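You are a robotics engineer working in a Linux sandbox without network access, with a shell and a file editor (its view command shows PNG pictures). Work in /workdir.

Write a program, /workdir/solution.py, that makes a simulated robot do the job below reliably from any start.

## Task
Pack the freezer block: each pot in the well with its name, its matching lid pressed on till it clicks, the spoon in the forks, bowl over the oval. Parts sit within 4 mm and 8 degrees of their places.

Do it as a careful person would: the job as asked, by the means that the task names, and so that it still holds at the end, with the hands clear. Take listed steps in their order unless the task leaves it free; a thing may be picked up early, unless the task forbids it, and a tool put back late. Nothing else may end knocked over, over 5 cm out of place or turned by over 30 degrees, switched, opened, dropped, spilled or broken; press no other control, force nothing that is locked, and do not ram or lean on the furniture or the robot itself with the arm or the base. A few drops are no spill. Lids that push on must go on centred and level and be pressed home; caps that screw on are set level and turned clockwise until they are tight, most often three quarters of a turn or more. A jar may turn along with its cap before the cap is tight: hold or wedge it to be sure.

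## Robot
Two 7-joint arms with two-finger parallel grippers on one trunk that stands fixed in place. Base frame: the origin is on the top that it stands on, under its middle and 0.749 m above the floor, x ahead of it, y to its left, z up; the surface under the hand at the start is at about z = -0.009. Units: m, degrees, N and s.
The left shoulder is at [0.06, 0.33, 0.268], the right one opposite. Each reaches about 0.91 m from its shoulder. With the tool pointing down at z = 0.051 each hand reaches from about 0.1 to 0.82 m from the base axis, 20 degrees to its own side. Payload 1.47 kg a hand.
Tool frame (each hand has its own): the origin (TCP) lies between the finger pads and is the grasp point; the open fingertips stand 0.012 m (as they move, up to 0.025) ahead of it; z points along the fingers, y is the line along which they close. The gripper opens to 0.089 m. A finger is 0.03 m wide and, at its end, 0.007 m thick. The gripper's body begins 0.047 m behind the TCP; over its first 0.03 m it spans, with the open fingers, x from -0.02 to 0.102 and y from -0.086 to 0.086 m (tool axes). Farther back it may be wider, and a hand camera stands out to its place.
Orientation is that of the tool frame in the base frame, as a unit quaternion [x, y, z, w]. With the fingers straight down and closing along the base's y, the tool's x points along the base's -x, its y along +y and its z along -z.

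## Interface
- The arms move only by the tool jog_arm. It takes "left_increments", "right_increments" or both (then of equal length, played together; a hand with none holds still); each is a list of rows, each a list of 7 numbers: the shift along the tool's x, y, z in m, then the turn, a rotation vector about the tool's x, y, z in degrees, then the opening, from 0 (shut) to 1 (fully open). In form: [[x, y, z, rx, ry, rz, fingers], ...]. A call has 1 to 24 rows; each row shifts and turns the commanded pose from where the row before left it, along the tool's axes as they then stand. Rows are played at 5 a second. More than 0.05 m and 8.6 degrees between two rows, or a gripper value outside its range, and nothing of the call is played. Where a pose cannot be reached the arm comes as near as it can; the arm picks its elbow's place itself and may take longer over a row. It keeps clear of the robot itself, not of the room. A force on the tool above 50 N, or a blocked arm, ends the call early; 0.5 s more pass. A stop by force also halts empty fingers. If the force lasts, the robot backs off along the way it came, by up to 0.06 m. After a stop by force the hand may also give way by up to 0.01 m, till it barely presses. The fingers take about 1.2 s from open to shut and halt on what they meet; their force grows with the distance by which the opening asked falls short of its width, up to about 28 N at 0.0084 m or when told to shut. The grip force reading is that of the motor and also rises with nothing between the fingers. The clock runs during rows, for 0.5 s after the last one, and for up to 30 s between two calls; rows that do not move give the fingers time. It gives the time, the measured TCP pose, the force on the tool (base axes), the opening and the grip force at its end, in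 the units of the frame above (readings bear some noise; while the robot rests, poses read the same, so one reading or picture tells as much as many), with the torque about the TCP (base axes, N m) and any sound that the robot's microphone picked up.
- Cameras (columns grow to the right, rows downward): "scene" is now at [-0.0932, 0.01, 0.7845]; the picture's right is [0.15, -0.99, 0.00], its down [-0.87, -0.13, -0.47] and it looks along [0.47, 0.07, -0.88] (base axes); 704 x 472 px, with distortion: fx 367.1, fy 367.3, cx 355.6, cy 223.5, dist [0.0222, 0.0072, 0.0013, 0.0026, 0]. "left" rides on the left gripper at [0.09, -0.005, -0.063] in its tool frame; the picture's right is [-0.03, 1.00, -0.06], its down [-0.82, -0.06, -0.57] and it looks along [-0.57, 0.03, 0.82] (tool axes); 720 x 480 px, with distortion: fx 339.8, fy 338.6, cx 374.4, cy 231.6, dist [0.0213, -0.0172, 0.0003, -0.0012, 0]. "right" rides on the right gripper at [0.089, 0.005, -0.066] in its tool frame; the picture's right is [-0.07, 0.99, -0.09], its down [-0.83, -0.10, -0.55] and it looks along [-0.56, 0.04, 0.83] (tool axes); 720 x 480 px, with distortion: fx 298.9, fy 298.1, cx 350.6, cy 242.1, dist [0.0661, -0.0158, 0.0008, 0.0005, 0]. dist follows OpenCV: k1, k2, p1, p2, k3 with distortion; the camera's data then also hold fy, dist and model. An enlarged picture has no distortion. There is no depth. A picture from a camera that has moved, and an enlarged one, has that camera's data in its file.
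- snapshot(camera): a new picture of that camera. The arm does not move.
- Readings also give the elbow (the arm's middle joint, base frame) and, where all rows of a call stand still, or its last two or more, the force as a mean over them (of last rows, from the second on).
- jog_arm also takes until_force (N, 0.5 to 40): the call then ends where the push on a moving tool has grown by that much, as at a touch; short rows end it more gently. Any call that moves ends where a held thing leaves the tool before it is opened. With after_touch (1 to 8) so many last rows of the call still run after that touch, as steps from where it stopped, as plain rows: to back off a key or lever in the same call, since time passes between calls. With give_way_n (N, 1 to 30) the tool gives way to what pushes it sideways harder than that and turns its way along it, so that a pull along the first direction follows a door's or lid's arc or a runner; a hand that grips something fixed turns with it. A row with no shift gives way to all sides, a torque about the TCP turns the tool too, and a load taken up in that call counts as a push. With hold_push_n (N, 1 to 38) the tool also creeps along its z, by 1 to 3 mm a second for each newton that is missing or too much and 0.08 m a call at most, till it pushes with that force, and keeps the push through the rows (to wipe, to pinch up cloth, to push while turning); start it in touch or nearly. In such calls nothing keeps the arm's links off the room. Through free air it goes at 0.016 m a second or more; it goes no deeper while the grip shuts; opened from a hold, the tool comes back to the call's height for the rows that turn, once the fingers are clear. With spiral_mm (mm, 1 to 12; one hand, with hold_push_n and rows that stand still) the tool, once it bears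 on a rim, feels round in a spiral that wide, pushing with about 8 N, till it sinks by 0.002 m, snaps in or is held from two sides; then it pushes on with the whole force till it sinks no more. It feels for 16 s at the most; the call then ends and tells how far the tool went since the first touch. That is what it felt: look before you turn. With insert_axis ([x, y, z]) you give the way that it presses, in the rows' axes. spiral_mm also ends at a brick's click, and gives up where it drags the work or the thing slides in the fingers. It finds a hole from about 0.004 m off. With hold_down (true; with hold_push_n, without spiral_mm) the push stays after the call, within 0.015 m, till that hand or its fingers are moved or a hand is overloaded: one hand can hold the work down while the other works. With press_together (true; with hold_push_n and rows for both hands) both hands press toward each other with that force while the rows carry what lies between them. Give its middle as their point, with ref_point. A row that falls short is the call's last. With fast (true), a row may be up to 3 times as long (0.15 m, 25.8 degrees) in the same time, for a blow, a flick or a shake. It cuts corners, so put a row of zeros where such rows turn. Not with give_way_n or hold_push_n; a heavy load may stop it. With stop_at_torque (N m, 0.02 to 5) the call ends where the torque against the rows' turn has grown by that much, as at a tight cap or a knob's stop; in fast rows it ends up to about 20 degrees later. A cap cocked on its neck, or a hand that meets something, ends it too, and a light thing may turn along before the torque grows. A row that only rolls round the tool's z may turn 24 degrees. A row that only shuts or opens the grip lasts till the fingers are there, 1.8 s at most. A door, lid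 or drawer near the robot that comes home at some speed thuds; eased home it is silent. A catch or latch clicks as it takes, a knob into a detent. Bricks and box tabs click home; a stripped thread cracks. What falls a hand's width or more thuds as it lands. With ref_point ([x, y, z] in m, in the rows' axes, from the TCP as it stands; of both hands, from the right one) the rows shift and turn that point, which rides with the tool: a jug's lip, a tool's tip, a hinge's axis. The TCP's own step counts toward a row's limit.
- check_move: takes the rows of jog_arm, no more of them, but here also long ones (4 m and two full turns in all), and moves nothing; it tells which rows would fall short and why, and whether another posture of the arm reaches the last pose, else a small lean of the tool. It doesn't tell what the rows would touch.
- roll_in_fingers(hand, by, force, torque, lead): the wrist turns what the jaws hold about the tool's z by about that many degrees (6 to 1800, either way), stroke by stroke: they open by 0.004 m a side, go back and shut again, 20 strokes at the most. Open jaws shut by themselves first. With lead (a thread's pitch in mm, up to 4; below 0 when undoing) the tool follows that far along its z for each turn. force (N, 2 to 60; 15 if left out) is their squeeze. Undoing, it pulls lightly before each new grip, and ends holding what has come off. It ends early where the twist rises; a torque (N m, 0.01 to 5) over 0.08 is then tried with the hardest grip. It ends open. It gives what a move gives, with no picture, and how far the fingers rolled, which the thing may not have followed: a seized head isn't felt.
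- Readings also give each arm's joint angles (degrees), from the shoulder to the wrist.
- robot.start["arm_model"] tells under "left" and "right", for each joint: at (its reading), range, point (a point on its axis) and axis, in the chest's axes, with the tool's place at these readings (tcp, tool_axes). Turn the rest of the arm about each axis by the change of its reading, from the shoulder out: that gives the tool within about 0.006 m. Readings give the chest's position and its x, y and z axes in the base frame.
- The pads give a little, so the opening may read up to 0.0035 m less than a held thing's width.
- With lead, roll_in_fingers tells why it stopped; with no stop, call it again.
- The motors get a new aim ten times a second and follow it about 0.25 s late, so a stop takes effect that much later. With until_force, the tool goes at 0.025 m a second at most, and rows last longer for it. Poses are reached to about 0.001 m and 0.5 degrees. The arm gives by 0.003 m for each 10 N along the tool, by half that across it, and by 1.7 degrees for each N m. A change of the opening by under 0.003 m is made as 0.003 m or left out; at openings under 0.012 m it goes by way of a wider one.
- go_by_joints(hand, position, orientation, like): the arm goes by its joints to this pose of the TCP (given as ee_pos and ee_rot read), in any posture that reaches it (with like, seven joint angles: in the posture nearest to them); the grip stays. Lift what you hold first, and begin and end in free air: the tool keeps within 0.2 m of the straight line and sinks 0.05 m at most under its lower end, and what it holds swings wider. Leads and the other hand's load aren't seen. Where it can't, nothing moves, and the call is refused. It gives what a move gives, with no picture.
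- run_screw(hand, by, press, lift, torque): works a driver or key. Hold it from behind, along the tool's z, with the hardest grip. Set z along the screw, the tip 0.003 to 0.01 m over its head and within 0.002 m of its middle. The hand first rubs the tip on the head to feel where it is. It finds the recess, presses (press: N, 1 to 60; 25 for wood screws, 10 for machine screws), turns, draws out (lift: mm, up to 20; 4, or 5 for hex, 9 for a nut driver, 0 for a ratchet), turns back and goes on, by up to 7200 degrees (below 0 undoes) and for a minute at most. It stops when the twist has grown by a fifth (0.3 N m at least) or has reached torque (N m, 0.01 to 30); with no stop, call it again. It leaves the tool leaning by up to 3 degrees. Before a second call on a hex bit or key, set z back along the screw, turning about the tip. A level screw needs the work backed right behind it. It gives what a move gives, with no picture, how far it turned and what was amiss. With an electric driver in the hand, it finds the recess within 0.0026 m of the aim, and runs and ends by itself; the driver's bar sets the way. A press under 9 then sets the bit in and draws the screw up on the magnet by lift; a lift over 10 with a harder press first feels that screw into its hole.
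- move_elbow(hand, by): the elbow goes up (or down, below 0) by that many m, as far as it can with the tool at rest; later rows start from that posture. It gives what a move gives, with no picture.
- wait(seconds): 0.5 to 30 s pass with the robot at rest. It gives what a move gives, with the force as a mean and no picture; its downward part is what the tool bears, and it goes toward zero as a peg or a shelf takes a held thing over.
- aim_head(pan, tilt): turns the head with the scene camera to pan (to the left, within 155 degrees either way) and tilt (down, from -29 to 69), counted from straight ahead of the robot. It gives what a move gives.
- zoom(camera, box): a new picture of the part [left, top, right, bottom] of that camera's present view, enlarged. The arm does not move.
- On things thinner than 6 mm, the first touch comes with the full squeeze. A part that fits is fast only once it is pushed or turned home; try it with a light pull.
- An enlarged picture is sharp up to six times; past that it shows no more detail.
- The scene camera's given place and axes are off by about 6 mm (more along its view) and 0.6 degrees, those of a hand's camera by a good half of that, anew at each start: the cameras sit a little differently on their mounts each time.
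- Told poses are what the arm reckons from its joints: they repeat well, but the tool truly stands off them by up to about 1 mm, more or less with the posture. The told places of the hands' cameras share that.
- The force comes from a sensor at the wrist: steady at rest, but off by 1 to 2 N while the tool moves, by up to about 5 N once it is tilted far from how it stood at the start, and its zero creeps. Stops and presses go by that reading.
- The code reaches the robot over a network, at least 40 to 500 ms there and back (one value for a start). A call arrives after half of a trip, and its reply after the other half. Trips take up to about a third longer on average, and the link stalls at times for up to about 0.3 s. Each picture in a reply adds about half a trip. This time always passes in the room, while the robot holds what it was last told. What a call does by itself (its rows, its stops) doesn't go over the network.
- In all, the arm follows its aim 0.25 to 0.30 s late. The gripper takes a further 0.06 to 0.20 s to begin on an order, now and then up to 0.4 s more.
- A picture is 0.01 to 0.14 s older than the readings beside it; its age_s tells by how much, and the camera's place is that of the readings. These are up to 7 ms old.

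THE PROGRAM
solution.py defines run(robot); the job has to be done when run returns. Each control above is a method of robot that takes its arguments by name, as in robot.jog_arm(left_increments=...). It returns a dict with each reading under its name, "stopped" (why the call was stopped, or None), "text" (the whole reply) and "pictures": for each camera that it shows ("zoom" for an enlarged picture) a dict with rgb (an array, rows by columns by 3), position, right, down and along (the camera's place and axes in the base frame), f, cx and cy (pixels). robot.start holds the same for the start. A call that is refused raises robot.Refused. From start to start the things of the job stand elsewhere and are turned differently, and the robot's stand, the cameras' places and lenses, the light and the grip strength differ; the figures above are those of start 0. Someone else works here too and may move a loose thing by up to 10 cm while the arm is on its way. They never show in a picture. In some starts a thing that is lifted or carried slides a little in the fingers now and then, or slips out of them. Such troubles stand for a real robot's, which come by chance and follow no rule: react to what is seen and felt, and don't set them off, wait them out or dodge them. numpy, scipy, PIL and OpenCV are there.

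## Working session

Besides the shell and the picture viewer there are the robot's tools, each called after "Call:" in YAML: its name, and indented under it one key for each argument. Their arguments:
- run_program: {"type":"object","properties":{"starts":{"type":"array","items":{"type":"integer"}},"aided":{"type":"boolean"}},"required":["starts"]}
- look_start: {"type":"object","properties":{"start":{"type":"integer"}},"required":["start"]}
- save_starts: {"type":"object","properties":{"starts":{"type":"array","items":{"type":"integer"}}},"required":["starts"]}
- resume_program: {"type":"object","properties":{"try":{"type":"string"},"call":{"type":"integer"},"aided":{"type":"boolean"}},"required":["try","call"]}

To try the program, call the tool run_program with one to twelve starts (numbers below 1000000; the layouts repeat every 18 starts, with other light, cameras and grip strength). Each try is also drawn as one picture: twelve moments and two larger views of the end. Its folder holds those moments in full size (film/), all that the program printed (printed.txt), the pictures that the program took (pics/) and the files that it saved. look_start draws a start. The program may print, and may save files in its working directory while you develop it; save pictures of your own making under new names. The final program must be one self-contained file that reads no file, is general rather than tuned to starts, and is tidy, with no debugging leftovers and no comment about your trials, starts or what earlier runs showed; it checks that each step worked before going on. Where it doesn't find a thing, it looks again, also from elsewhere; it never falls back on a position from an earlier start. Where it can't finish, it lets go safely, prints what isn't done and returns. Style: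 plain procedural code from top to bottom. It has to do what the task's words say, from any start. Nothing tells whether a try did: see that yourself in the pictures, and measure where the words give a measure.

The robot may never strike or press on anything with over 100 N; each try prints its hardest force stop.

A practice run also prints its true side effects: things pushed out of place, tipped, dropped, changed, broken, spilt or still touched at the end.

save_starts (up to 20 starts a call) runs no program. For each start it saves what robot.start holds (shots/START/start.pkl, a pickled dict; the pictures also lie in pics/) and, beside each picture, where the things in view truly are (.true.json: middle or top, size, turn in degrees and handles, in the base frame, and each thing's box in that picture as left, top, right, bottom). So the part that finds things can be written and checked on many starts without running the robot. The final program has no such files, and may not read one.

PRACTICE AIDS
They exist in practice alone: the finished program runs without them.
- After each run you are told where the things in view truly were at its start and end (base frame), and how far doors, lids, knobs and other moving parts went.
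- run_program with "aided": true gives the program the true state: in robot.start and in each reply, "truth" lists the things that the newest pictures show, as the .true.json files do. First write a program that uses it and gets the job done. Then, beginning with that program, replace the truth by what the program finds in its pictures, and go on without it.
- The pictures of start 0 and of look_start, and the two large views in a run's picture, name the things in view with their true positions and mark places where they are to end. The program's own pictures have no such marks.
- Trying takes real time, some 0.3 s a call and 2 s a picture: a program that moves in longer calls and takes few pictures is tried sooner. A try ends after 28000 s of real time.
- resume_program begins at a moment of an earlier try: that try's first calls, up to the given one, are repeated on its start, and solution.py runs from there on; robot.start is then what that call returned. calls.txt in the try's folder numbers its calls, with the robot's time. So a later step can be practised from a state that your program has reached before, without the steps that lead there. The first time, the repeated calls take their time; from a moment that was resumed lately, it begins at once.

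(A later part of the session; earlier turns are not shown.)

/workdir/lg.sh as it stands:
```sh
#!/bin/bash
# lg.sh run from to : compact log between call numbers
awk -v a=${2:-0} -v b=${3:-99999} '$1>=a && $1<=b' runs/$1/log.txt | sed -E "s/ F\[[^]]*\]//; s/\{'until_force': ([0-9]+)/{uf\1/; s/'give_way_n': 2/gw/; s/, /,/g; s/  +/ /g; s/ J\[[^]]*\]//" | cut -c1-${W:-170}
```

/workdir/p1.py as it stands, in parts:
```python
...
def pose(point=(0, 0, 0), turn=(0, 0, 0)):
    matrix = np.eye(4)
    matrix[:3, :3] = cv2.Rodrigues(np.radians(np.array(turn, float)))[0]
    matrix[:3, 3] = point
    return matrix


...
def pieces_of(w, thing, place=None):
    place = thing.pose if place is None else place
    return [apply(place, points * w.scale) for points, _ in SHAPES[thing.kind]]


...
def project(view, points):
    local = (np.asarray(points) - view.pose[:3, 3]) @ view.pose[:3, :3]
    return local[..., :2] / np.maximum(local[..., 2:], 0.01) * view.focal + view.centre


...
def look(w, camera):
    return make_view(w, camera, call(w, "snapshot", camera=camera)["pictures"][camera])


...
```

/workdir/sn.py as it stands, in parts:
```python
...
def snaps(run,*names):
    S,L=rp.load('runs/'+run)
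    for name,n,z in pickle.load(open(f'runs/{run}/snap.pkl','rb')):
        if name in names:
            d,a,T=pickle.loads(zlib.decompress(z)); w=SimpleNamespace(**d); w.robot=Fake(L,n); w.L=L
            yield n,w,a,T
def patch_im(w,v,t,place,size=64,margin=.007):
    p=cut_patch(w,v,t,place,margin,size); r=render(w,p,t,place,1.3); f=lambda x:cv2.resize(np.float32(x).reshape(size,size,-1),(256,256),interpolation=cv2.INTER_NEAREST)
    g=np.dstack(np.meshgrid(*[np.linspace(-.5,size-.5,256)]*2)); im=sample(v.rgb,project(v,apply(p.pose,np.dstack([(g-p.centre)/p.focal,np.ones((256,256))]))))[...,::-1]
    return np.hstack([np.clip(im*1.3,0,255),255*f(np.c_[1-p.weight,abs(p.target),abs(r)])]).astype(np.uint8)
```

```bash
cd /workdir && ./lg.sh 016_start11 470 560 | head -70; echo ------; ./lg.sh 016_start13 690 790 | head -60
```

```text
473 744s move False {uf3} right [342.1,96.8,81.7] w13.7 off [0.6,0.3,14.8]
473 744s touch right 0.8
474 747s HEARD snap
474 747s move False {uf20} right [341.9,97.3,80.3] w13.7 off [-0.2,0.5,18.6]
476 749s press True True
476 749s PACKED lentil lid [341.5,96.5,50.0] tilt 0.0 err [-1.5,-1.5,1.0] truetilt 0
480 756s PLAN spoon ('right',[130.17,0.3,0.03,35.13,-0.0,-20.0,-0.0])
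481 756s track spoon [-73.9,-119.2,4.8] tilt 0.0 TUMBLED err [-1.9,0.8,0.8] truetilt 0 yawerr 0.3 1.0
481 756s pick False right [-48.1,-125.8,173.8] w13.7
484 761s INSPECT False spoon ? 1.0
492 767s sight scene [('lid',[0.5,0.86],0.37,19,0.17),('spoon',[-0.07,-0.12],0.11,-16,0.16),('lid',[0.47,0.83],0.42,19,0.2),('lid',[0.74,0.67],0.33,18,0.17)]
492 767s survey spoon [-73.8,-119.2,4.8] tilt 0.0 TUMBLED err [-1.8,0.8,0.8] truetilt 0 yawerr 0.3
496 775s INSPECT False spoon ? 2.51
502 781s sight scene [('lid',[0.5,0.86],0.37,19,0.16),('lid',[0.47,0.83],0.42,19,0.2)]
503 781s sight left [('lid',[0.54,0.86],0.33,19,0.15),('lid',[0.53,0.82],0.41,19,0.15),('lid',[0.53,0.78],0.43,19,0.14),('spoon',[0.01,1.07],0.13,19,0.19),('spoon',[-0.05
503 781s walls [ -40. 50. -130.] [0.6 1.02 0.41] clutter 1
503 781s survey spoon [9.0,1072.9,4.8] tilt 0.0 TUMBLED err [81.0,1192.9,0.8] truetilt 0 yawerr 148.7
511 799s INSPECT False spoon ? 0.3
518 804s sight scene [('lid',[0.5,0.86],0.38,19,0.16),('lid',[0.47,0.83],0.42,19,0.2),('lid',[0.82,0.59],0.33,19,0.17),('lid',[0.74,0.66],0.33,18,0.17)]
519 804s sight left [('lid',[0.54,0.86],0.34,19,0.16),('lid',[0.53,0.82],0.39,19,0.15),('lid',[0.53,0.78],0.42,18,0.15),('spoon',[-0.05,1.0],0.36,18,0.19)]
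519 804s walls [ -40. 50. -130.] [0.6 1.02 0.41] clutter 2
519 804s survey spoon [-54.2,996.7,4.8] tilt 0.0 TUMBLED err [17.8,1116.7,0.8] truetilt 0 yawerr 128.9
526 819s INSPECT False spoon ? 0.36
526 819s FAILED spoon ?
532 825s sight scene [('lid',[0.5,0.86],0.37,19,0.16),('lid',[0.47,0.83],0.42,19,0.2),('lid',[0.81,0.6],0.33,19,0.16)]
533 825s sight left [('lid',[0.54,0.86],0.38,18,0.16),('lid',[0.53,0.81],0.4,19,0.16),('lid',[0.53,0.78],0.42,18,0.15)]
537 831s sight left [('spoon',[0.71,0.68],0.16,18,0.13)]
537 831s walls [ -40. 50. -130.] [0.6 1.02 0.41] clutter 3
537 831s survey spoon [706.6,677.5,4.8] tilt 0.0 TUMBLED err [778.6,797.5,0.8] truetilt 0 yawerr -38.8
544 845s INSPECT False spoon ? 0.16
548 848s sight scene [('lid',[0.5,0.86],0.37,19,0.16),('lid',[0.47,0.83],0.43,19,0.2)]
549 848s sight left [('lid',[0.54,0.86],0.34,19,0.16),('lid',[0.53,0.81],0.41,19,0.15),('lid',[0.53,0.78],0.42,18,0.14)]
558 863s sight right [('spoon',[-0.59,0.34],0.35,17,0.19)]
558 863s walls [ -40. 50. -130.] [0.6 1.02 0.41] clutter 4
558 863s survey spoon [-585.6,343.9,4.8] tilt 0.0 TUMBLED err [-513.6,463.9,0.8] truetilt 0 yawerr -170.2
559 865s REFUSED go_by_joints it found no way there; nothing moved
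559 865s SWING FAILED [131.69,0.58,0.18,-112.92,0.0,-8.0,-0.0] right [176.5,11.6,539.9] w88.9
559 865s REFUSED go_by_joints it found no way there; nothing moved
559 865s SWING FAILED [133.77,0.58,0.18,0.0,0.0,-8.0,-0.0] right [176.5,11.6,539.9] w88.9
560 866s REFUSED go_by_joints it found no way there; nothing moved
560 866s SWING FAILED [135.86,0.58,0.18,112.92,0.0,-8.0,-0.0] right [103.6,57.3,487.6] w88.9
560 866s INSPECT False spoon ? 0.35
------
694 961s move False {uf3} right [214.3,-94.4,83.2] w14.1 off [0.0,0.7,15.2]
694 961s touch right 1.2
695 963s HEARD snap
695 963s move False {uf20} right [214.8,-94.8,82.2] w14.1 off [0.5,-0.4,19.0]
697 966s press True True
697 966s PACKED lentil lid [214.3,-95.1,50.9] tilt 0.0 err [-0.7,-1.1,-0.1] truetilt 0
703 974s PLAN spoon ('right',[-150.13,0.23,0.03,-29.07,-0.0,-27.0,-0.0])
704 974s track spoon [-54.2,-443.6,4.0] tilt 0.0 TUMBLED err [-1.2,-2.6,0.0] truetilt 0 yawerr -0.2 1.0
704 974s pick False right [-27.4,-443.1,184.3] w14.1
711 985s INSPECT True spoon [-53.3,-440.5,5.1] tilt 165.4 TUMBLED err [-0.3,0.5,1.1] truetilt 0 yawerr 0.5 0.2
713 991s PLAN spoon ('right',[-150.47,0.23,0.03,-28.07,0.0,-27.0,0.0])
714 991s track spoon [-53.3,-440.5,5.1] tilt 165.4 TUMBLED err [-0.3,0.5,1.1] truetilt 0 yawerr 0.5 1.0
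714 991s pick False right [-26.7,-440.4,184.2] w88.8
721 1001s INSPECT True spoon [-53.5,-440.4,5.1] tilt 166.2 TUMBLED err [-0.5,0.6,1.1] truetilt 0 yawerr 0.4 0.2
723 1007s PLAN spoon ('right',[-150.56,0.23,0.03,-28.03,0.0,-27.0,-0.0])
724 1007s track spoon [-53.5,-440.4,5.1] tilt 166.2 TUMBLED err [-0.5,0.6,1.1] truetilt 0 yawerr 0.4 1.0
724 1007s pick False right [-26.5,-439.9,183.8] w88.8
731 1016s INSPECT True spoon [-53.5,-440.4,5.1] tilt 166.3 TUMBLED err [-0.5,0.6,1.1] truetilt 0 yawerr 0.5 0.2
733 1022s PLAN spoon ('right',[-150.53,0.23,0.03,-28.02,0.0,-27.0,-0.0])
734 1022s track spoon [-53.5,-440.4,5.1] tilt 166.3 TUMBLED err [-0.5,0.6,1.1] truetilt 0 yawerr 0.5 1.0
734 1022s pick False right [-26.3,-439.2,184.4] w88.8
741 1032s INSPECT True spoon [-53.2,-440.6,5.1] tilt 11.7 TUMBLED err [-0.2,0.4,1.1] truetilt 0 yawerr 0.7 0.2
743 1038s PLAN spoon ('right',[-150.39,0.23,0.03,-27.96,-0.0,-27.0,-0.0])
744 1038s track spoon [-53.2,-440.6,5.1] tilt 11.7 TUMBLED err [-0.2,0.4,1.1] truetilt 0 yawerr 0.7 1.0
744 1038s pick False right [-26.7,-439.8,183.7] w88.8
751 1048s INSPECT True spoon [-53.2,-440.6,5.2] tilt 12.5 TUMBLED err [-0.2,0.4,1.2] truetilt 0 yawerr 0.6 0.2
753 1054s PLAN spoon ('right',[-150.4,0.23,0.03,-28.04,0.0,-27.0,0.0])
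754 1054s track spoon [-53.2,-440.6,5.2] tilt 12.5 TUMBLED err [-0.2,0.4,1.2] truetilt 0 yawerr 0.6 1.0
754 1054s pick False right [-26.3,-440.3,184.3] w88.8
761 1063s INSPECT True spoon [-53.4,-440.5,5.1] tilt 166.0 TUMBLED err [-0.4,0.5,1.1] truetilt 0 yawerr 0.4 0.78
763 1069s PLAN spoon ('right',[-150.51,0.23,0.03,-28.09,0.0,-27.0,0.0])
764 1069s track spoon [-53.4,-440.5,5.1] tilt 166.0 TUMBLED err [-0.4,0.5,1.1] truetilt 0 yawerr 0.4 1.0
764 1069s pick False right [-26.6,-440.6,183.8] w88.8
771 1079s INSPECT True spoon [-53.5,-440.4,5.1] tilt 166.4 TUMBLED err [-0.5,0.6,1.1] truetilt 0 yawerr 0.4 0.19
773 1085s PLAN spoon ('right',[-150.56,0.23,0.03,-28.06,0.0,-27.0,0.0])
774 1085s track spoon [-53.5,-440.4,5.1] tilt 166.4 TUMBLED err [-0.5,0.6,1.1] truetilt 0 yawerr 0.4 1.0
774 1085s pick False right [-26.4,-439.7,183.8] w88.8
781 1094s INSPECT True spoon [-53.4,-440.6,5.1] tilt 166.0 TUMBLED err [-0.4,0.4,1.1] truetilt 0 yawerr 0.4 0.2
783 1101s PLAN spoon ('right',[-150.5,0.23,0.03,-28.09,0.0,-27.0,0.0])
784 1101s track spoon [-53.4,-440.6,5.1] tilt 166.0 TUMBLED err [-0.4,0.4,1.1] truetilt 0 yawerr 0.4 1.0
784 1101s pick False right [-26.8,-439.8,184.2] w88.8
```

```bash
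cd /workdir && cat > q.py <<'E'
from sn import *
ims=[]
for run,k in (('016_start11',480),('016_start13',703),('016_start13',713)):
    for n,w,a,T in snaps(run,'track'):
        if n==k:
            hand,t=a; v=look(w,hand)
            im=np.clip(v.rgb[...,::-1]*1.2,0,255).astype(np.uint8).copy()
            for p in pieces_of(w,t): cv2.polylines(im,[cv2.convexHull(np.int32(project(v,p)))],True,(0,255,0),1)
            ims.append(np.vstack([cv2.resize(im,(512,341)),patch_im(w,v,t,t.pose)]))
            print(project(v,t.pose[:3,3]))
cv2.imwrite('v/a.png',np.hstack(ims))
E
python3 q.py
```

```text
[400.62  27.93]
[386.57 -15.24]
[386.42 -12.46]
```

View /workdir/v/a.png

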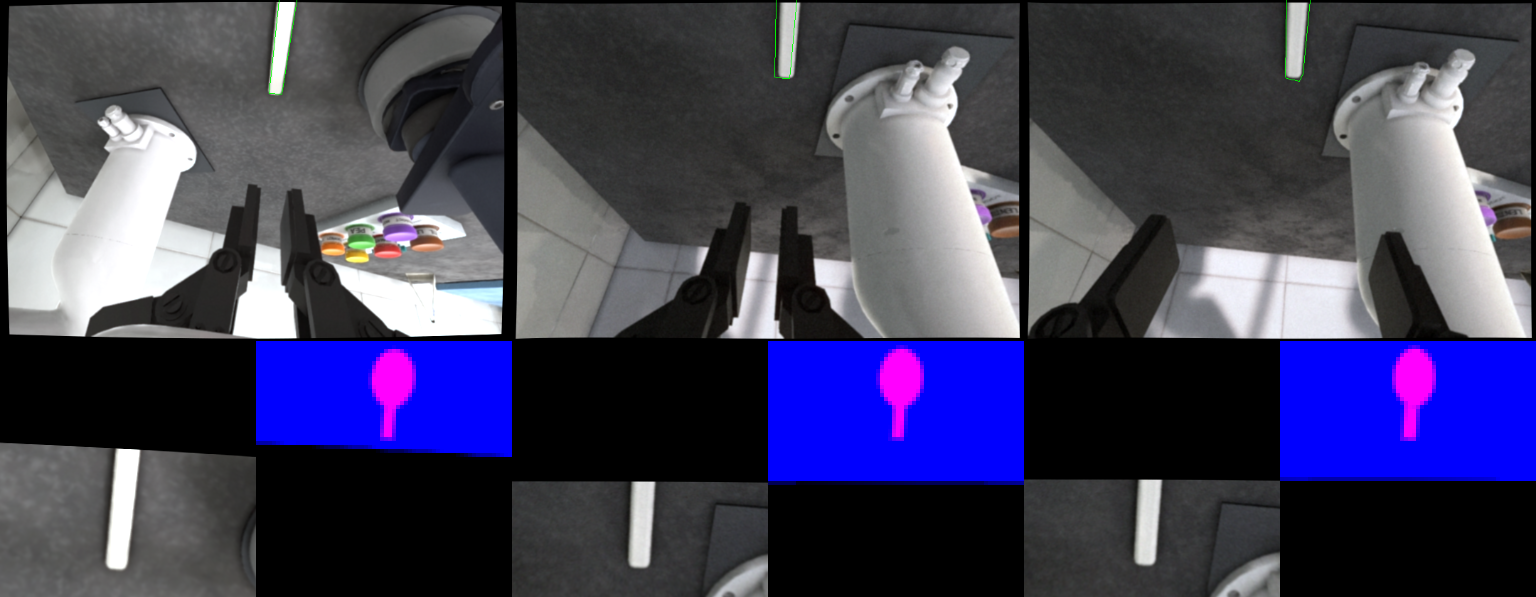

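```bash
cd /workdir && for r in 016_start0 016_start11 016_start13 014_start18 015_start13; do echo $r $(grep -c "PLAN" runs/$r/log.txt) plans; grep -E "STOP|thud" runs/$r/log.txt | cut -c1-150; done; W=150 ./lg.sh 016_start0 | grep -E "PLAN|INSPECT|PACKED|STOP" | grep -A3 -E "lid" | tail -42
```

```text
016_start0 42 plans
164 314s    STOP stopped in row 5 (right hand): it sank and bears again, or is held from two sides; the commanded pose is now the measured one
215 403s    STOP stopped in row 5 (left hand): it sank and bears again, or is held from two sides; the commanded pose is now the measured one
250 466s    STOP stopped in row 5 (left hand): it sank and bears again, or is held from two sides; the commanded pose is now the measured one
268 491s    STOP stopped in row 7 (left hand): the held thing left the tool; the commanded pose is now the measured one
294 543s    STOP stopped in row 5 (left hand): it sank and bears again, or is held from two sides; the commanded pose is now the measured one
327 607s    STOP stopped in row 5 (right hand): it sank and bears again, or is held from two sides; the commanded pose is now the measured one
377 700s    STOP stopped in row 5 (left hand): it sank and bears again, or is held from two sides; the commanded pose is now the measured one
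428 790s    STOP stopped in row 5 (left hand): it sank and bears again, or is held from two sides; the commanded pose is now the measured one
465 862s    STOP stopped in row 5 (left hand): it sank and bears again, or is held from two sides; the commanded pose is now the measured one
522 964s    STOP stopped in row 11 (right hand): the held thing left the tool; the commanded pose is now the measured one
727 1346s    STOP stopped in row 13 (left hand): the held thing left the tool; the commanded pose is now the measured one
016_start11 17 plans
71 92s    STOP stopped in row 5 (left hand): it sank and bears again, or is held from two sides; the commanded pose is now the measured one
100 138s    STOP stopped in row 5 (left hand): it sank and bears again, or is held from two sides; the commanded pose is now the measured one
121 169s    STOP stopped in row 5 (left hand): it sank and bears again, or is held from two sides; the commanded pose is now the measured one
152 215s    STOP stopped in row 5 (right hand): it sank and bears again, or is held from two sides; the commanded pose is now the measured one
196 281s    STOP stopped in row 5 (left hand): it sank and bears again, or is held from two sides; the commanded pose is now the measured one
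239 363s    STOP stopped in row 5 (left hand): it sank and bears again, or is held from two sides; the commanded pose is now the measured one
297 455s    STOP stopped in row 5 (right hand): it sank and bears again, or is held from two sides; the commanded pose is now the measured one
016_start13 57 plans
222 293s    STOP stopped in row 5 (left hand): it sank and bears again, or is held from two sides; the commanded pose is now the measured one
283 411s    STOP stopped in row 5 (left hand): it sank and bears again, or is held from two sides; the commanded pose is now the measured one
308 441s    STOP stopped in row 5 (left hand): it sank and bears again, or is held from two sides; the commanded pose is now the measured one
014_start18 56 plans
22 44s    STOP stopped in row 15 (right hand): the arm was blocked (forearm on something outside); the commanded pose is now the measured one
26 52s    STOP stopped in row 3 (right hand): the arm was blocked (forearm on something outside); the commanded pose is now the measured one
30 58s    STOP stopped in row 3 (right hand): the arm was blocked (forearm on something outside); the commanded pose is now the measured one
34 63s    STOP stopped in row 3 (right hand): the arm was blocked (forearm on something outside); the commanded pose is now the measured one
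38 69s    STOP stopped in row 3 (right hand): the arm was blocked (forearm on something outside); the commanded pose is now the measured one
43 79s    STOP stopped in row 3 (right hand): the arm was blocked (forearm on something outside); the commanded pose is now the measured one
64 93s    STOP stopped in row 4 (right hand): the arm was blocked (forearm on something outside); the commanded pose is now the measured one
68 100s    STOP stopped in row 4 (right hand): the arm was blocked (forearm on something outside); the commanded pose is now the measured one
70 102s    STOP stopped in row 3 (right hand): the arm was blocked; the commanded pose is now the measured one
94 134s    STOP stopped in row 4 (right hand): the arm was blocked (forearm on something outside); the commanded pose is now the measured one
96 137s    STOP stopped in row 3 (right hand): the arm was blocked (forearm on something outside); the commanded pose is now the measured one
120 171s    STOP stopped in row 4 (right hand): the arm was blocked (forearm on something outside); the commanded pose is now the measured one
122 173s    STOP stopped in row 4 (right hand): the arm was blocked (forearm on something outside); the commanded pose is now the measured one
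148 206s    STOP stopped in row 3 (right hand): the arm was blocked; the commanded pose is now the measured one
150 208s    STOP stopped in row 4 (right hand): the arm was blocked (forearm on something outside); the commanded pose is now the measured one
197 283s    STOP stopped in row 5 (left hand): it sank and bears again, or is held from two sides; the commanded pose is now the measured one
225 326s    STOP stopped in row 5 (left hand): it sank and bears again, or is held from two sides; the commanded pose is now the measured one
270 385s    STOP stopped in row 3 (right hand): the arm was blocked (forearm on something outside); the commanded pose is now the measured one
273 389s    STOP stopped in row 3 (right hand): the arm was blocked (forearm on something outside); the commanded pose is now the measured one
276 392s    STOP stopped in row 3 (right hand): the arm was blocked (forearm on something outside); the commanded pose is now the measured one
279 396s    STOP stopped in row 3 (right hand): the arm was blocked (forearm on something outside); the commanded pose is now the measured one
282 400s    STOP stopped in row 3 (right hand): the arm was blocked (forearm on something outside); the commanded pose is now the measured one
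285 403s    STOP stopped in row 4 (right hand): the arm was blocked (forearm on something outside); the commanded pose is now the measured one
288 406s    STOP stopped in row 3 (right hand): the arm was blocked (forearm on something outside); the commanded pose is now the measured one
291 410s    STOP stopped in row 4 (right hand): the arm was blocked (forearm on something outside); the commanded pose is now the measured one
294 414s    STOP stopped in row 3 (right hand): the arm was blocked (forearm on something outside); the commanded pose is now the measured one
297 418s    STOP stopped in row 3 (right hand): the arm was blocked (forearm on something outside); the commanded pose is now the measured one
300 422s    STOP stopped in row 4 (right hand): the arm was blocked (forearm on something outside); the commanded pose is now the measured one
303 426s    STOP stopped in row 6 (right hand): the arm was blocked (forearm on something outside); the commanded pose is now the measured one
304 430s    STOP stopped in row 4 (right hand): the arm was blocked (forearm on something outside); the commanded pose is now the measured one
306 432s    STOP stopped in row 4 (right hand): the arm was blocked; the commanded pose is now the measured one
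344 488s    STOP stopped in row 3 (right hand): the arm was blocked (forearm on something outside); the commanded pose is now the measured one
347 492s    STOP stopped in row 3 (right hand): the arm was blocked (forearm on something outside); the commanded pose is now the measured one
350 496s    STOP stopped in row 3 (right hand): the arm was blocked (forearm on something outside); the commanded pose is now the measured one
353 499s    STOP stopped in row 4 (right hand): the arm was blocked; the commanded pose is now the measured one
356 503s    STOP stopped in row 3 (right hand): the arm was blocked (forearm on something outside); the commanded pose is now the measured one
359 506s    STOP stopped in row 4 (right hand): the arm was blocked; the commanded pose is now the measured one
362 510s    STOP stopped in row 3 (right hand): the arm was blocked (forearm on something outside); the commanded pose is now the measured one
400 559s    STOP stopped in row 15 (right hand): the arm was blocked (forearm on something outside); the commanded pose is now the measured one
403 562s    STOP stopped in row 3 (right hand): the arm was blocked; the commanded pose is now the measured one
407 564s    STOP stopped in row 5 (right hand): the arm was blocked; the commanded pose is now the measured one
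414 570s    STOP stopped in row 3 (right hand): the arm was blocked (forearm on something outside); the commanded pose is now the measured one
417 572s    STOP stopped in row 4 (right hand): the arm was blocked (forearm on something outside); the commanded pose is now the measured one
419 575s    STOP stopped in row 5 (right hand): the arm was blocked; the commanded pose is now the measured one
535 747s    STOP stopped in row 20 (right hand): the arm was blocked (forearm on something outside); the commanded pose is now the measured one
553 775s    STOP stopped in row 20 (right hand): the arm was blocked (forearm on something outside); the commanded pose is now the measured one
563 782s    STOP stopped in row 4 (right hand): the arm was blocked (forearm on something outside); the commanded pose is now the measured one
568 792s    STOP stopped in row 3 (right hand): the arm was blocked; the commanded pose is now the measured one
599 845s    STOP stopped in row 4 (right hand): the arm was blocked (forearm on something outside); the commanded pose is now the measured one
602 848s    STOP stopped in row 3 (right hand): the arm was blocked (forearm on something outside); the commanded pose is now the measured one
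606 852s    STOP stopped in row 3 (right hand): the arm was blocked (forearm on something outside); the commanded pose is now the measured one
611 857s    STOP stopped in row 3 (right hand): the arm was blocked (forearm on something outside); the commanded pose is now the measured one
620 863s    STOP stopped in row 3 (right hand): the arm was blocked (forearm on something outside); the commanded pose is now the measured one
625 867s    STOP stopped in row 3 (right hand): the arm was blocked (forearm on something outside); the commanded pose is now the measured one
630 872s    STOP stopped in row 3 (right hand): the arm was blocked (forearm on something outside); the commanded pose is now the measured one
635 877s    STOP stopped in row 4 (right hand): the arm was blocked (forearm on something outside); the commanded pose is now the measured one
641 883s    STOP stopped in row 5 (right hand): the arm was blocked (forearm on something outside); the commanded pose is now the measured one
650 890s    STOP stopped in row 4 (right hand): the arm was blocked (forearm on something outside); the commanded pose is now the measured one
660 897s    STOP stopped in row 4 (right hand): the arm was blocked (forearm on something outside); the commanded pose is now the measured one
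665 902s    STOP stopped in row 4 (right hand): the arm was blocked (forearm on something outside); the commanded pose is now the measured one
666 904s    STOP stopped in row 4 (right hand): the arm was blocked (forearm on something outside); the commanded pose is now the measured one
676 912s    STOP stopped in row 4 (right hand): the arm was blocked (forearm on something outside); the commanded pose is now the measured one
680 920s    STOP stopped in row 4 (right hand): the arm was blocked (forearm on something outside); the commanded pose is now the measured one
684 927s    STOP stopped in row 4 (right hand): the arm was blocked (forearm on something outside); the commanded pose is now the measured one
689 940s    STOP stopped in row 3 (right hand): the arm was blocked (forearm on something outside); the commanded pose is now the measured one
698 947s    STOP stopped in row 4 (right hand): the arm was blocked; the commanded pose is now the measured one
702 954s    STOP stopped in row 4 (right hand): the arm was blocked (forearm on something outside); the commanded pose is now the measured one
706 962s    STOP stopped in row 4 (right hand): the arm was blocked; the commanded pose is now the measured one
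735 1008s    STOP stopped in row 4 (right hand): the arm was blocked (forearm on something outside); the commanded pose is now the measured one
741 1013s    STOP stopped in row 3 (right hand): the arm was blocked (forearm on something outside); the commanded pose is now the measured one
748 1019s    STOP stopped in row 3 (right hand): the arm was blocked (forearm on something outside); the commanded pose is now the measured one
755 1025s    STOP stopped in row 3 (right hand): the arm was blocked (forearm on something outside); the commanded pose is now the measured one
762 1031s    STOP stopped in row 3 (right hand): the arm was blocked (forearm on something outside); the commanded pose is now the measured one
769 1036s    STOP stopped in row 4 (right hand): the arm was blocked (forearm on something outside); the commanded pose is now the measured one
780 1044s    STOP stopped in row 3 (right hand): the arm was blocked (forearm on something outside); the commanded pose is now the measured one
795 1052s    STOP stopped in row 3 (right hand): the arm was blocked (forearm on something outside); the commanded pose is now the measured one
803 1059s    STOP stopped in row 4 (right hand): the arm was blocked (forearm on something outside); the commanded pose is now the measured one
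812 1065s    STOP stopped in row 4 (right hand): the arm was blocked (forearm on something outside); the commanded pose is now the measured one
821 1071s    STOP stopped in row 4 (right hand): the arm was blocked (forearm on something outside); the commanded pose is now the measured one
831 1078s    STOP stopped in row 3 (right hand): the arm was blocked (forearm on something outside); the commanded pose is now the measured one
832 1081s    STOP stopped in row 4 (right hand): the arm was blocked (forearm on something outside); the commanded pose is now the measured one
840 1088s    STOP stopped in row 4 (right hand): the arm was blocked; the commanded pose is now the measured one
844 1096s    STOP stopped in row 4 (right hand): the arm was blocked (forearm on something outside); the commanded pose is now the measured one
848 1104s    STOP stopped in row 4 (right hand): the arm was blocked (forearm on something outside); the commanded pose is now the measured one
853 1119s    STOP stopped in row 4 (right hand): the arm was blocked (forearm on something outside); the commanded pose is now the measured one
859 1124s    STOP stopped in row 4 (right hand): the arm was blocked; the commanded pose is now the measured one
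863 1131s    STOP stopped in row 3 (right hand): the arm was blocked (forearm on something outside); the commanded pose is now the measured one
867 1139s    STOP stopped in row 3 (right hand): the arm was blocked (forearm on something outside); the commanded pose is now the measured one
015_start13 0 plans
482 899s PLAN pea lid ('left',[-53.18,0.54,0.02,3.18,0.0,0.0,-0.0])
507 940s PACKED pea lid [365.9,138.2,45.6] tilt 0.0 err [-0.1,1.2,-0.4] truetilt 0
511 949s PLAN tomato lid ('right',[-6.07,0.31,0.02,-3.93,0.0,-10.0,0.0])
522 964s STOP stopped in row 11 (right hand): the held thing left the tool; the commanded pose is now the measured one
531 980s INSPECT True tomato lid [399.6,-257.5,-1.5] tilt 175.7 TUMBLED err [0.6,0.5,1.5] truetilt 0 0.02
533 988s PLAN tomato lid ('right',[-14.76,0.47,0.02,134.76,0.0,60.0,0.0])
559 1032s INSPECT True tomato lid [364.0,-138.3,17.0] tilt 90.2 TUMBLED err [1.0,-0.3,-0.0] truetilt 90 0.34
562 1042s PLAN tomato lid ('left',[-36.68,0.67,0.03,-126.54,0.0,70.0,-0.0])
592 1109s PACKED tomato lid [282.6,142.1,45.6] tilt 0.0 err [0.6,1.1,-1.4] truetilt 0
595 1116s PLAN carrot lid ('left',[-73.37,0.34,0.02,73.37,0.0,-10.0,-0.0])
618 1157s PACKED carrot lid [369.5,219.0,45.6] tilt 0.0 err [-0.5,0.0,-0.4] truetilt 0
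622 1165s PLAN beetroot lid ('right',[17.27,0.45,0.02,2.73,0.0,0.0,0.0])
647 1206s PACKED beetroot lid [362.7,56.3,45.6] tilt 0.0 err [-0.3,-1.7,-0.4] truetilt 0
650 1211s PLAN pumpkin lid ('right',[0.17,0.23,0.02,-0.17,0.0,-10.0,-0.0])
682 1273s PLAN pumpkin lid ('right',[67.67,0.6,0.06,-37.67,0.0,0.0,-0.0])
709 1316s PACKED pumpkin lid [287.7,223.4,45.6] tilt 0.0 err [0.7,-0.6,-1.4] truetilt 0
715 1329s PLAN lentil lid ('left',[-74.74,0.49,0.02,104.74,-0.0,-20.0,-0.0])
727 1346s STOP stopped in row 13 (left hand): the held thing left the tool; the commanded pose is now the measured one
737 1366s INSPECT True lentil lid [236.7,-30.9,-2.8] tilt 178.8 TUMBLED err [0.7,0.1,0.2] truetilt 0 0.02
742 1380s PLAN lentil lid ('left',[-69.41,0.5,0.02,-20.59,-0.0,-27.0,0.0])
767 1422s INSPECT True lentil lid [280.9,-70.3,-2.6] tilt 178.3 TUMBLED err [-0.1,-0.3,0.4] truetilt 180 0.03
769 1433s PLAN lentil lid ('left',[-39.56,0.57,0.02,-130.44,-0.0,60.0,0.0])
795 1478s INSPECT True lentil lid [246.0,-70.6,-2.0] tilt 176.8 TUMBLED err [1.0,-0.6,1.0] truetilt 180 0.18
797 1487s PLAN lentil lid ('left',[-56.6,0.52,0.02,36.6,-0.0,-27.0,-0.0])
823 1531s INSPECT True lentil lid [212.1,-94.5,-2.2] tilt 2.4 TUMBLED err [1.1,-0.5,0.8] truetilt 180 0.12
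825 1539s PLAN lentil lid ('left',[-70.29,0.45,0.02,0.29,0.0,0.0,-0.0])
855 1602s PLAN lentil lid ('right',[60.75,0.45,0.06,-0.75,0.0,0.0,-0.0])
861 1611s PLAN lentil lid ('left',[-52.06,0.4,0.07,-7.94,0.0,-10.0,0.0])
865 1620s PLAN lentil lid ('right',[59.85,0.45,0.06,-59.85,0.0,0.0,0.0])
907 1734s PLAN lentil lid ('left',[-61.83,0.46,0.02,31.83,0.0,-0.0,0.0])
919 1754s INSPECT True lentil lid [279.0,-78.5,-3.1] tilt 0.4 TUMBLED err [1.0,0.5,-0.1] truetilt 180 0.05
921 1762s PLAN lentil lid ('left',[-61.81,0.46,0.02,-38.19,0.0,0.0,0.0])
948 1806s PLAN lentil lid ('right',[60.77,0.45,0.06,29.23,0.0,0.0,0.0])
953 1817s PLAN lentil lid ('left',[-51.76,0.36,0.06,-78.24,0.0,0.0,0.0])
956 1823s PLAN spoon ('left',[-68.24,0.62,0.02,68.38,0.0,0.0,-0.0])
974 1849s PACKED spoon [217.7,145.3,22.1] tilt 0.0 err [-0.3,-0.7,0.1] truetilt 0 yawerr -0.7
979 1861s PLAN lentil lid ('right',[60.35,0.45,0.06,59.65,0.0,0.0,0.0])
982 1866s PLAN lentil lid ('right',[59.79,0.44,0.06,90.21,0.0,0.0,0.0])
1009 1926s PLAN lentil lid ('right',[60.66,0.45,0.06,-0.66,0.0,0.0,-0.0])
1037 1984s PLAN lentil lid ('right',[60.67,0.45,0.06,-30.67,0.0,0.0,-0.0])
1064 2040s PLAN lentil lid ('right',[60.68,0.45,0.06,29.32,0.0,0.0,0.0])
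1095 2107s PACKED lentil lid [279.4,60.8,45.6] tilt 0.0 err [0.4,-3.2,-6.4] truetilt 180
```

```bash
cd /workdir
W=190 ./lg.sh 016_start0 769 790 | grep -E "held|move|pick"; W=190 ./lg.sh 016_start0 797 818 | grep -E "held|move|pick"; cat > q.py <<'E'
from sn import *
for run in ('016_start11',):
  for n,w,a,T in snaps(run,'held_pose'):
    h,t=a[:2]
    # force before the pick (at the last track) and when held
    k=max(i for i in range(n) if w.L[i][0]=='jog_arm' and w.L[i][1].get('until_force')==6)
    print(n,t.kind,w.L[k][2][h+'_contact_force'],w.reading[h+'_contact_force'])
E
python3 q.py | head -30
```

```text
773 1441s move True {uf6} left [287.3,-69.8,17.6] w64.8 off [-0.2,-0.4,-0.1]
774 1443s pick True left [287.3,-69.7,17.8] w52.7
775 1443s held [-14.0,-0.2,15.2] change [0.5,-0.5,-0.5] 0.6 lentil lid [281.3,-71.0,-1.9] tilt 178.7 err [0.3,0.0,1.1] truetilt 180 0.02
784 1456s held [-16.9,0.2,18.0] change [-2.9,0.3,2.8] 0.3 lentil lid [273.4,-81.2,31.8] tilt 84.6 err [-2.6,0.8,-0.2] truetilt 85 0.03
785 1459s move False {uf4} left [297.4,-86.3,22.5] w52.7 off [-0.3,-0.1,10.5]
801 1493s move True {uf6} left [244.7,-70.6,19.9] w64.5 off [0.1,-0.6,0.0]
802 1495s pick True left [244.7,-70.5,20.0] w52.0
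803 1495s held [10.5,0.9,21.7] change [-1.8,1.4,3.3] 1.3 lentil lid [243.9,-71.2,-4.1] tilt 177.3 err [-1.1,-0.2,-1.1] truetilt 180 0.06
812 1509s held [10.7,0.3,21.7] change [0.2,-0.7,-0.0] 0.4 lentil lid [237.7,-80.2,39.7] tilt 84.8 err [-1.3,0.8,-1.3] truetilt 86 0.08
813 1513s move False {uf4} left [262.1,-75.9,14.5] w52.0 off [0.4,-0.3,8.1]
68 pot [-0.1, 0.3, -0.1] [0.2, 0.3, -0.5]
92 pot [-0.2, 0.2, 0.3] [-0.5, -0.4, 1.0]
97 pot [-0.2, 0.2, 0.3] [-0.2, 0.3, -0.7]
118 pot [0.1, 0.1, 0.1] [0.0, 0.2, -0.5]
142 pot [-0.1, -0.2, 0.2] [-1.0, -1.0, 2.9]
149 pot [-0.1, -0.2, 0.2] [-0.3, -0.1, -0.3]
173 pot [0.0, 0.4, 0.1] [0.0, 0.3, -0.6]
193 pot [0.4, 0.3, 0.3] [0.0, 0.2, -0.8]
216 pot [-0.2, 0.4, 0.1] [0.1, 0.0, -0.4]
236 pot [0.0, 0.6, 0.1] [-0.4, 0.7, -0.7]
266 pot [-0.3, -0.5, 0.1] [-0.2, -0.4, -0.3]
288 pot [-0.3, -0.4, 0.1] [-0.3, -0.3, 0.6]
294 pot [-0.3, -0.4, 0.1] [-0.3, -0.2, -0.1]
315 lid [0.1, 0.3, -0.1] [0.1, 0.2, -0.4]
344 lid [0.0, 0.3, -0.1] [-0.1, 0.4, 0.1]
379 lid [-0.4, 0.0, 0.4] [-0.4, 0.3, -0.1]
409 lid [-0.6, 0.0, 0.2] [-0.5, -0.2, 0.2]
436 lid [0.4, 0.3, 0.0] [0.4, 0.1, -0.1]
464 lid [-0.4, 0.2, 0.2] [-0.4, 0.1, 0.0]
```

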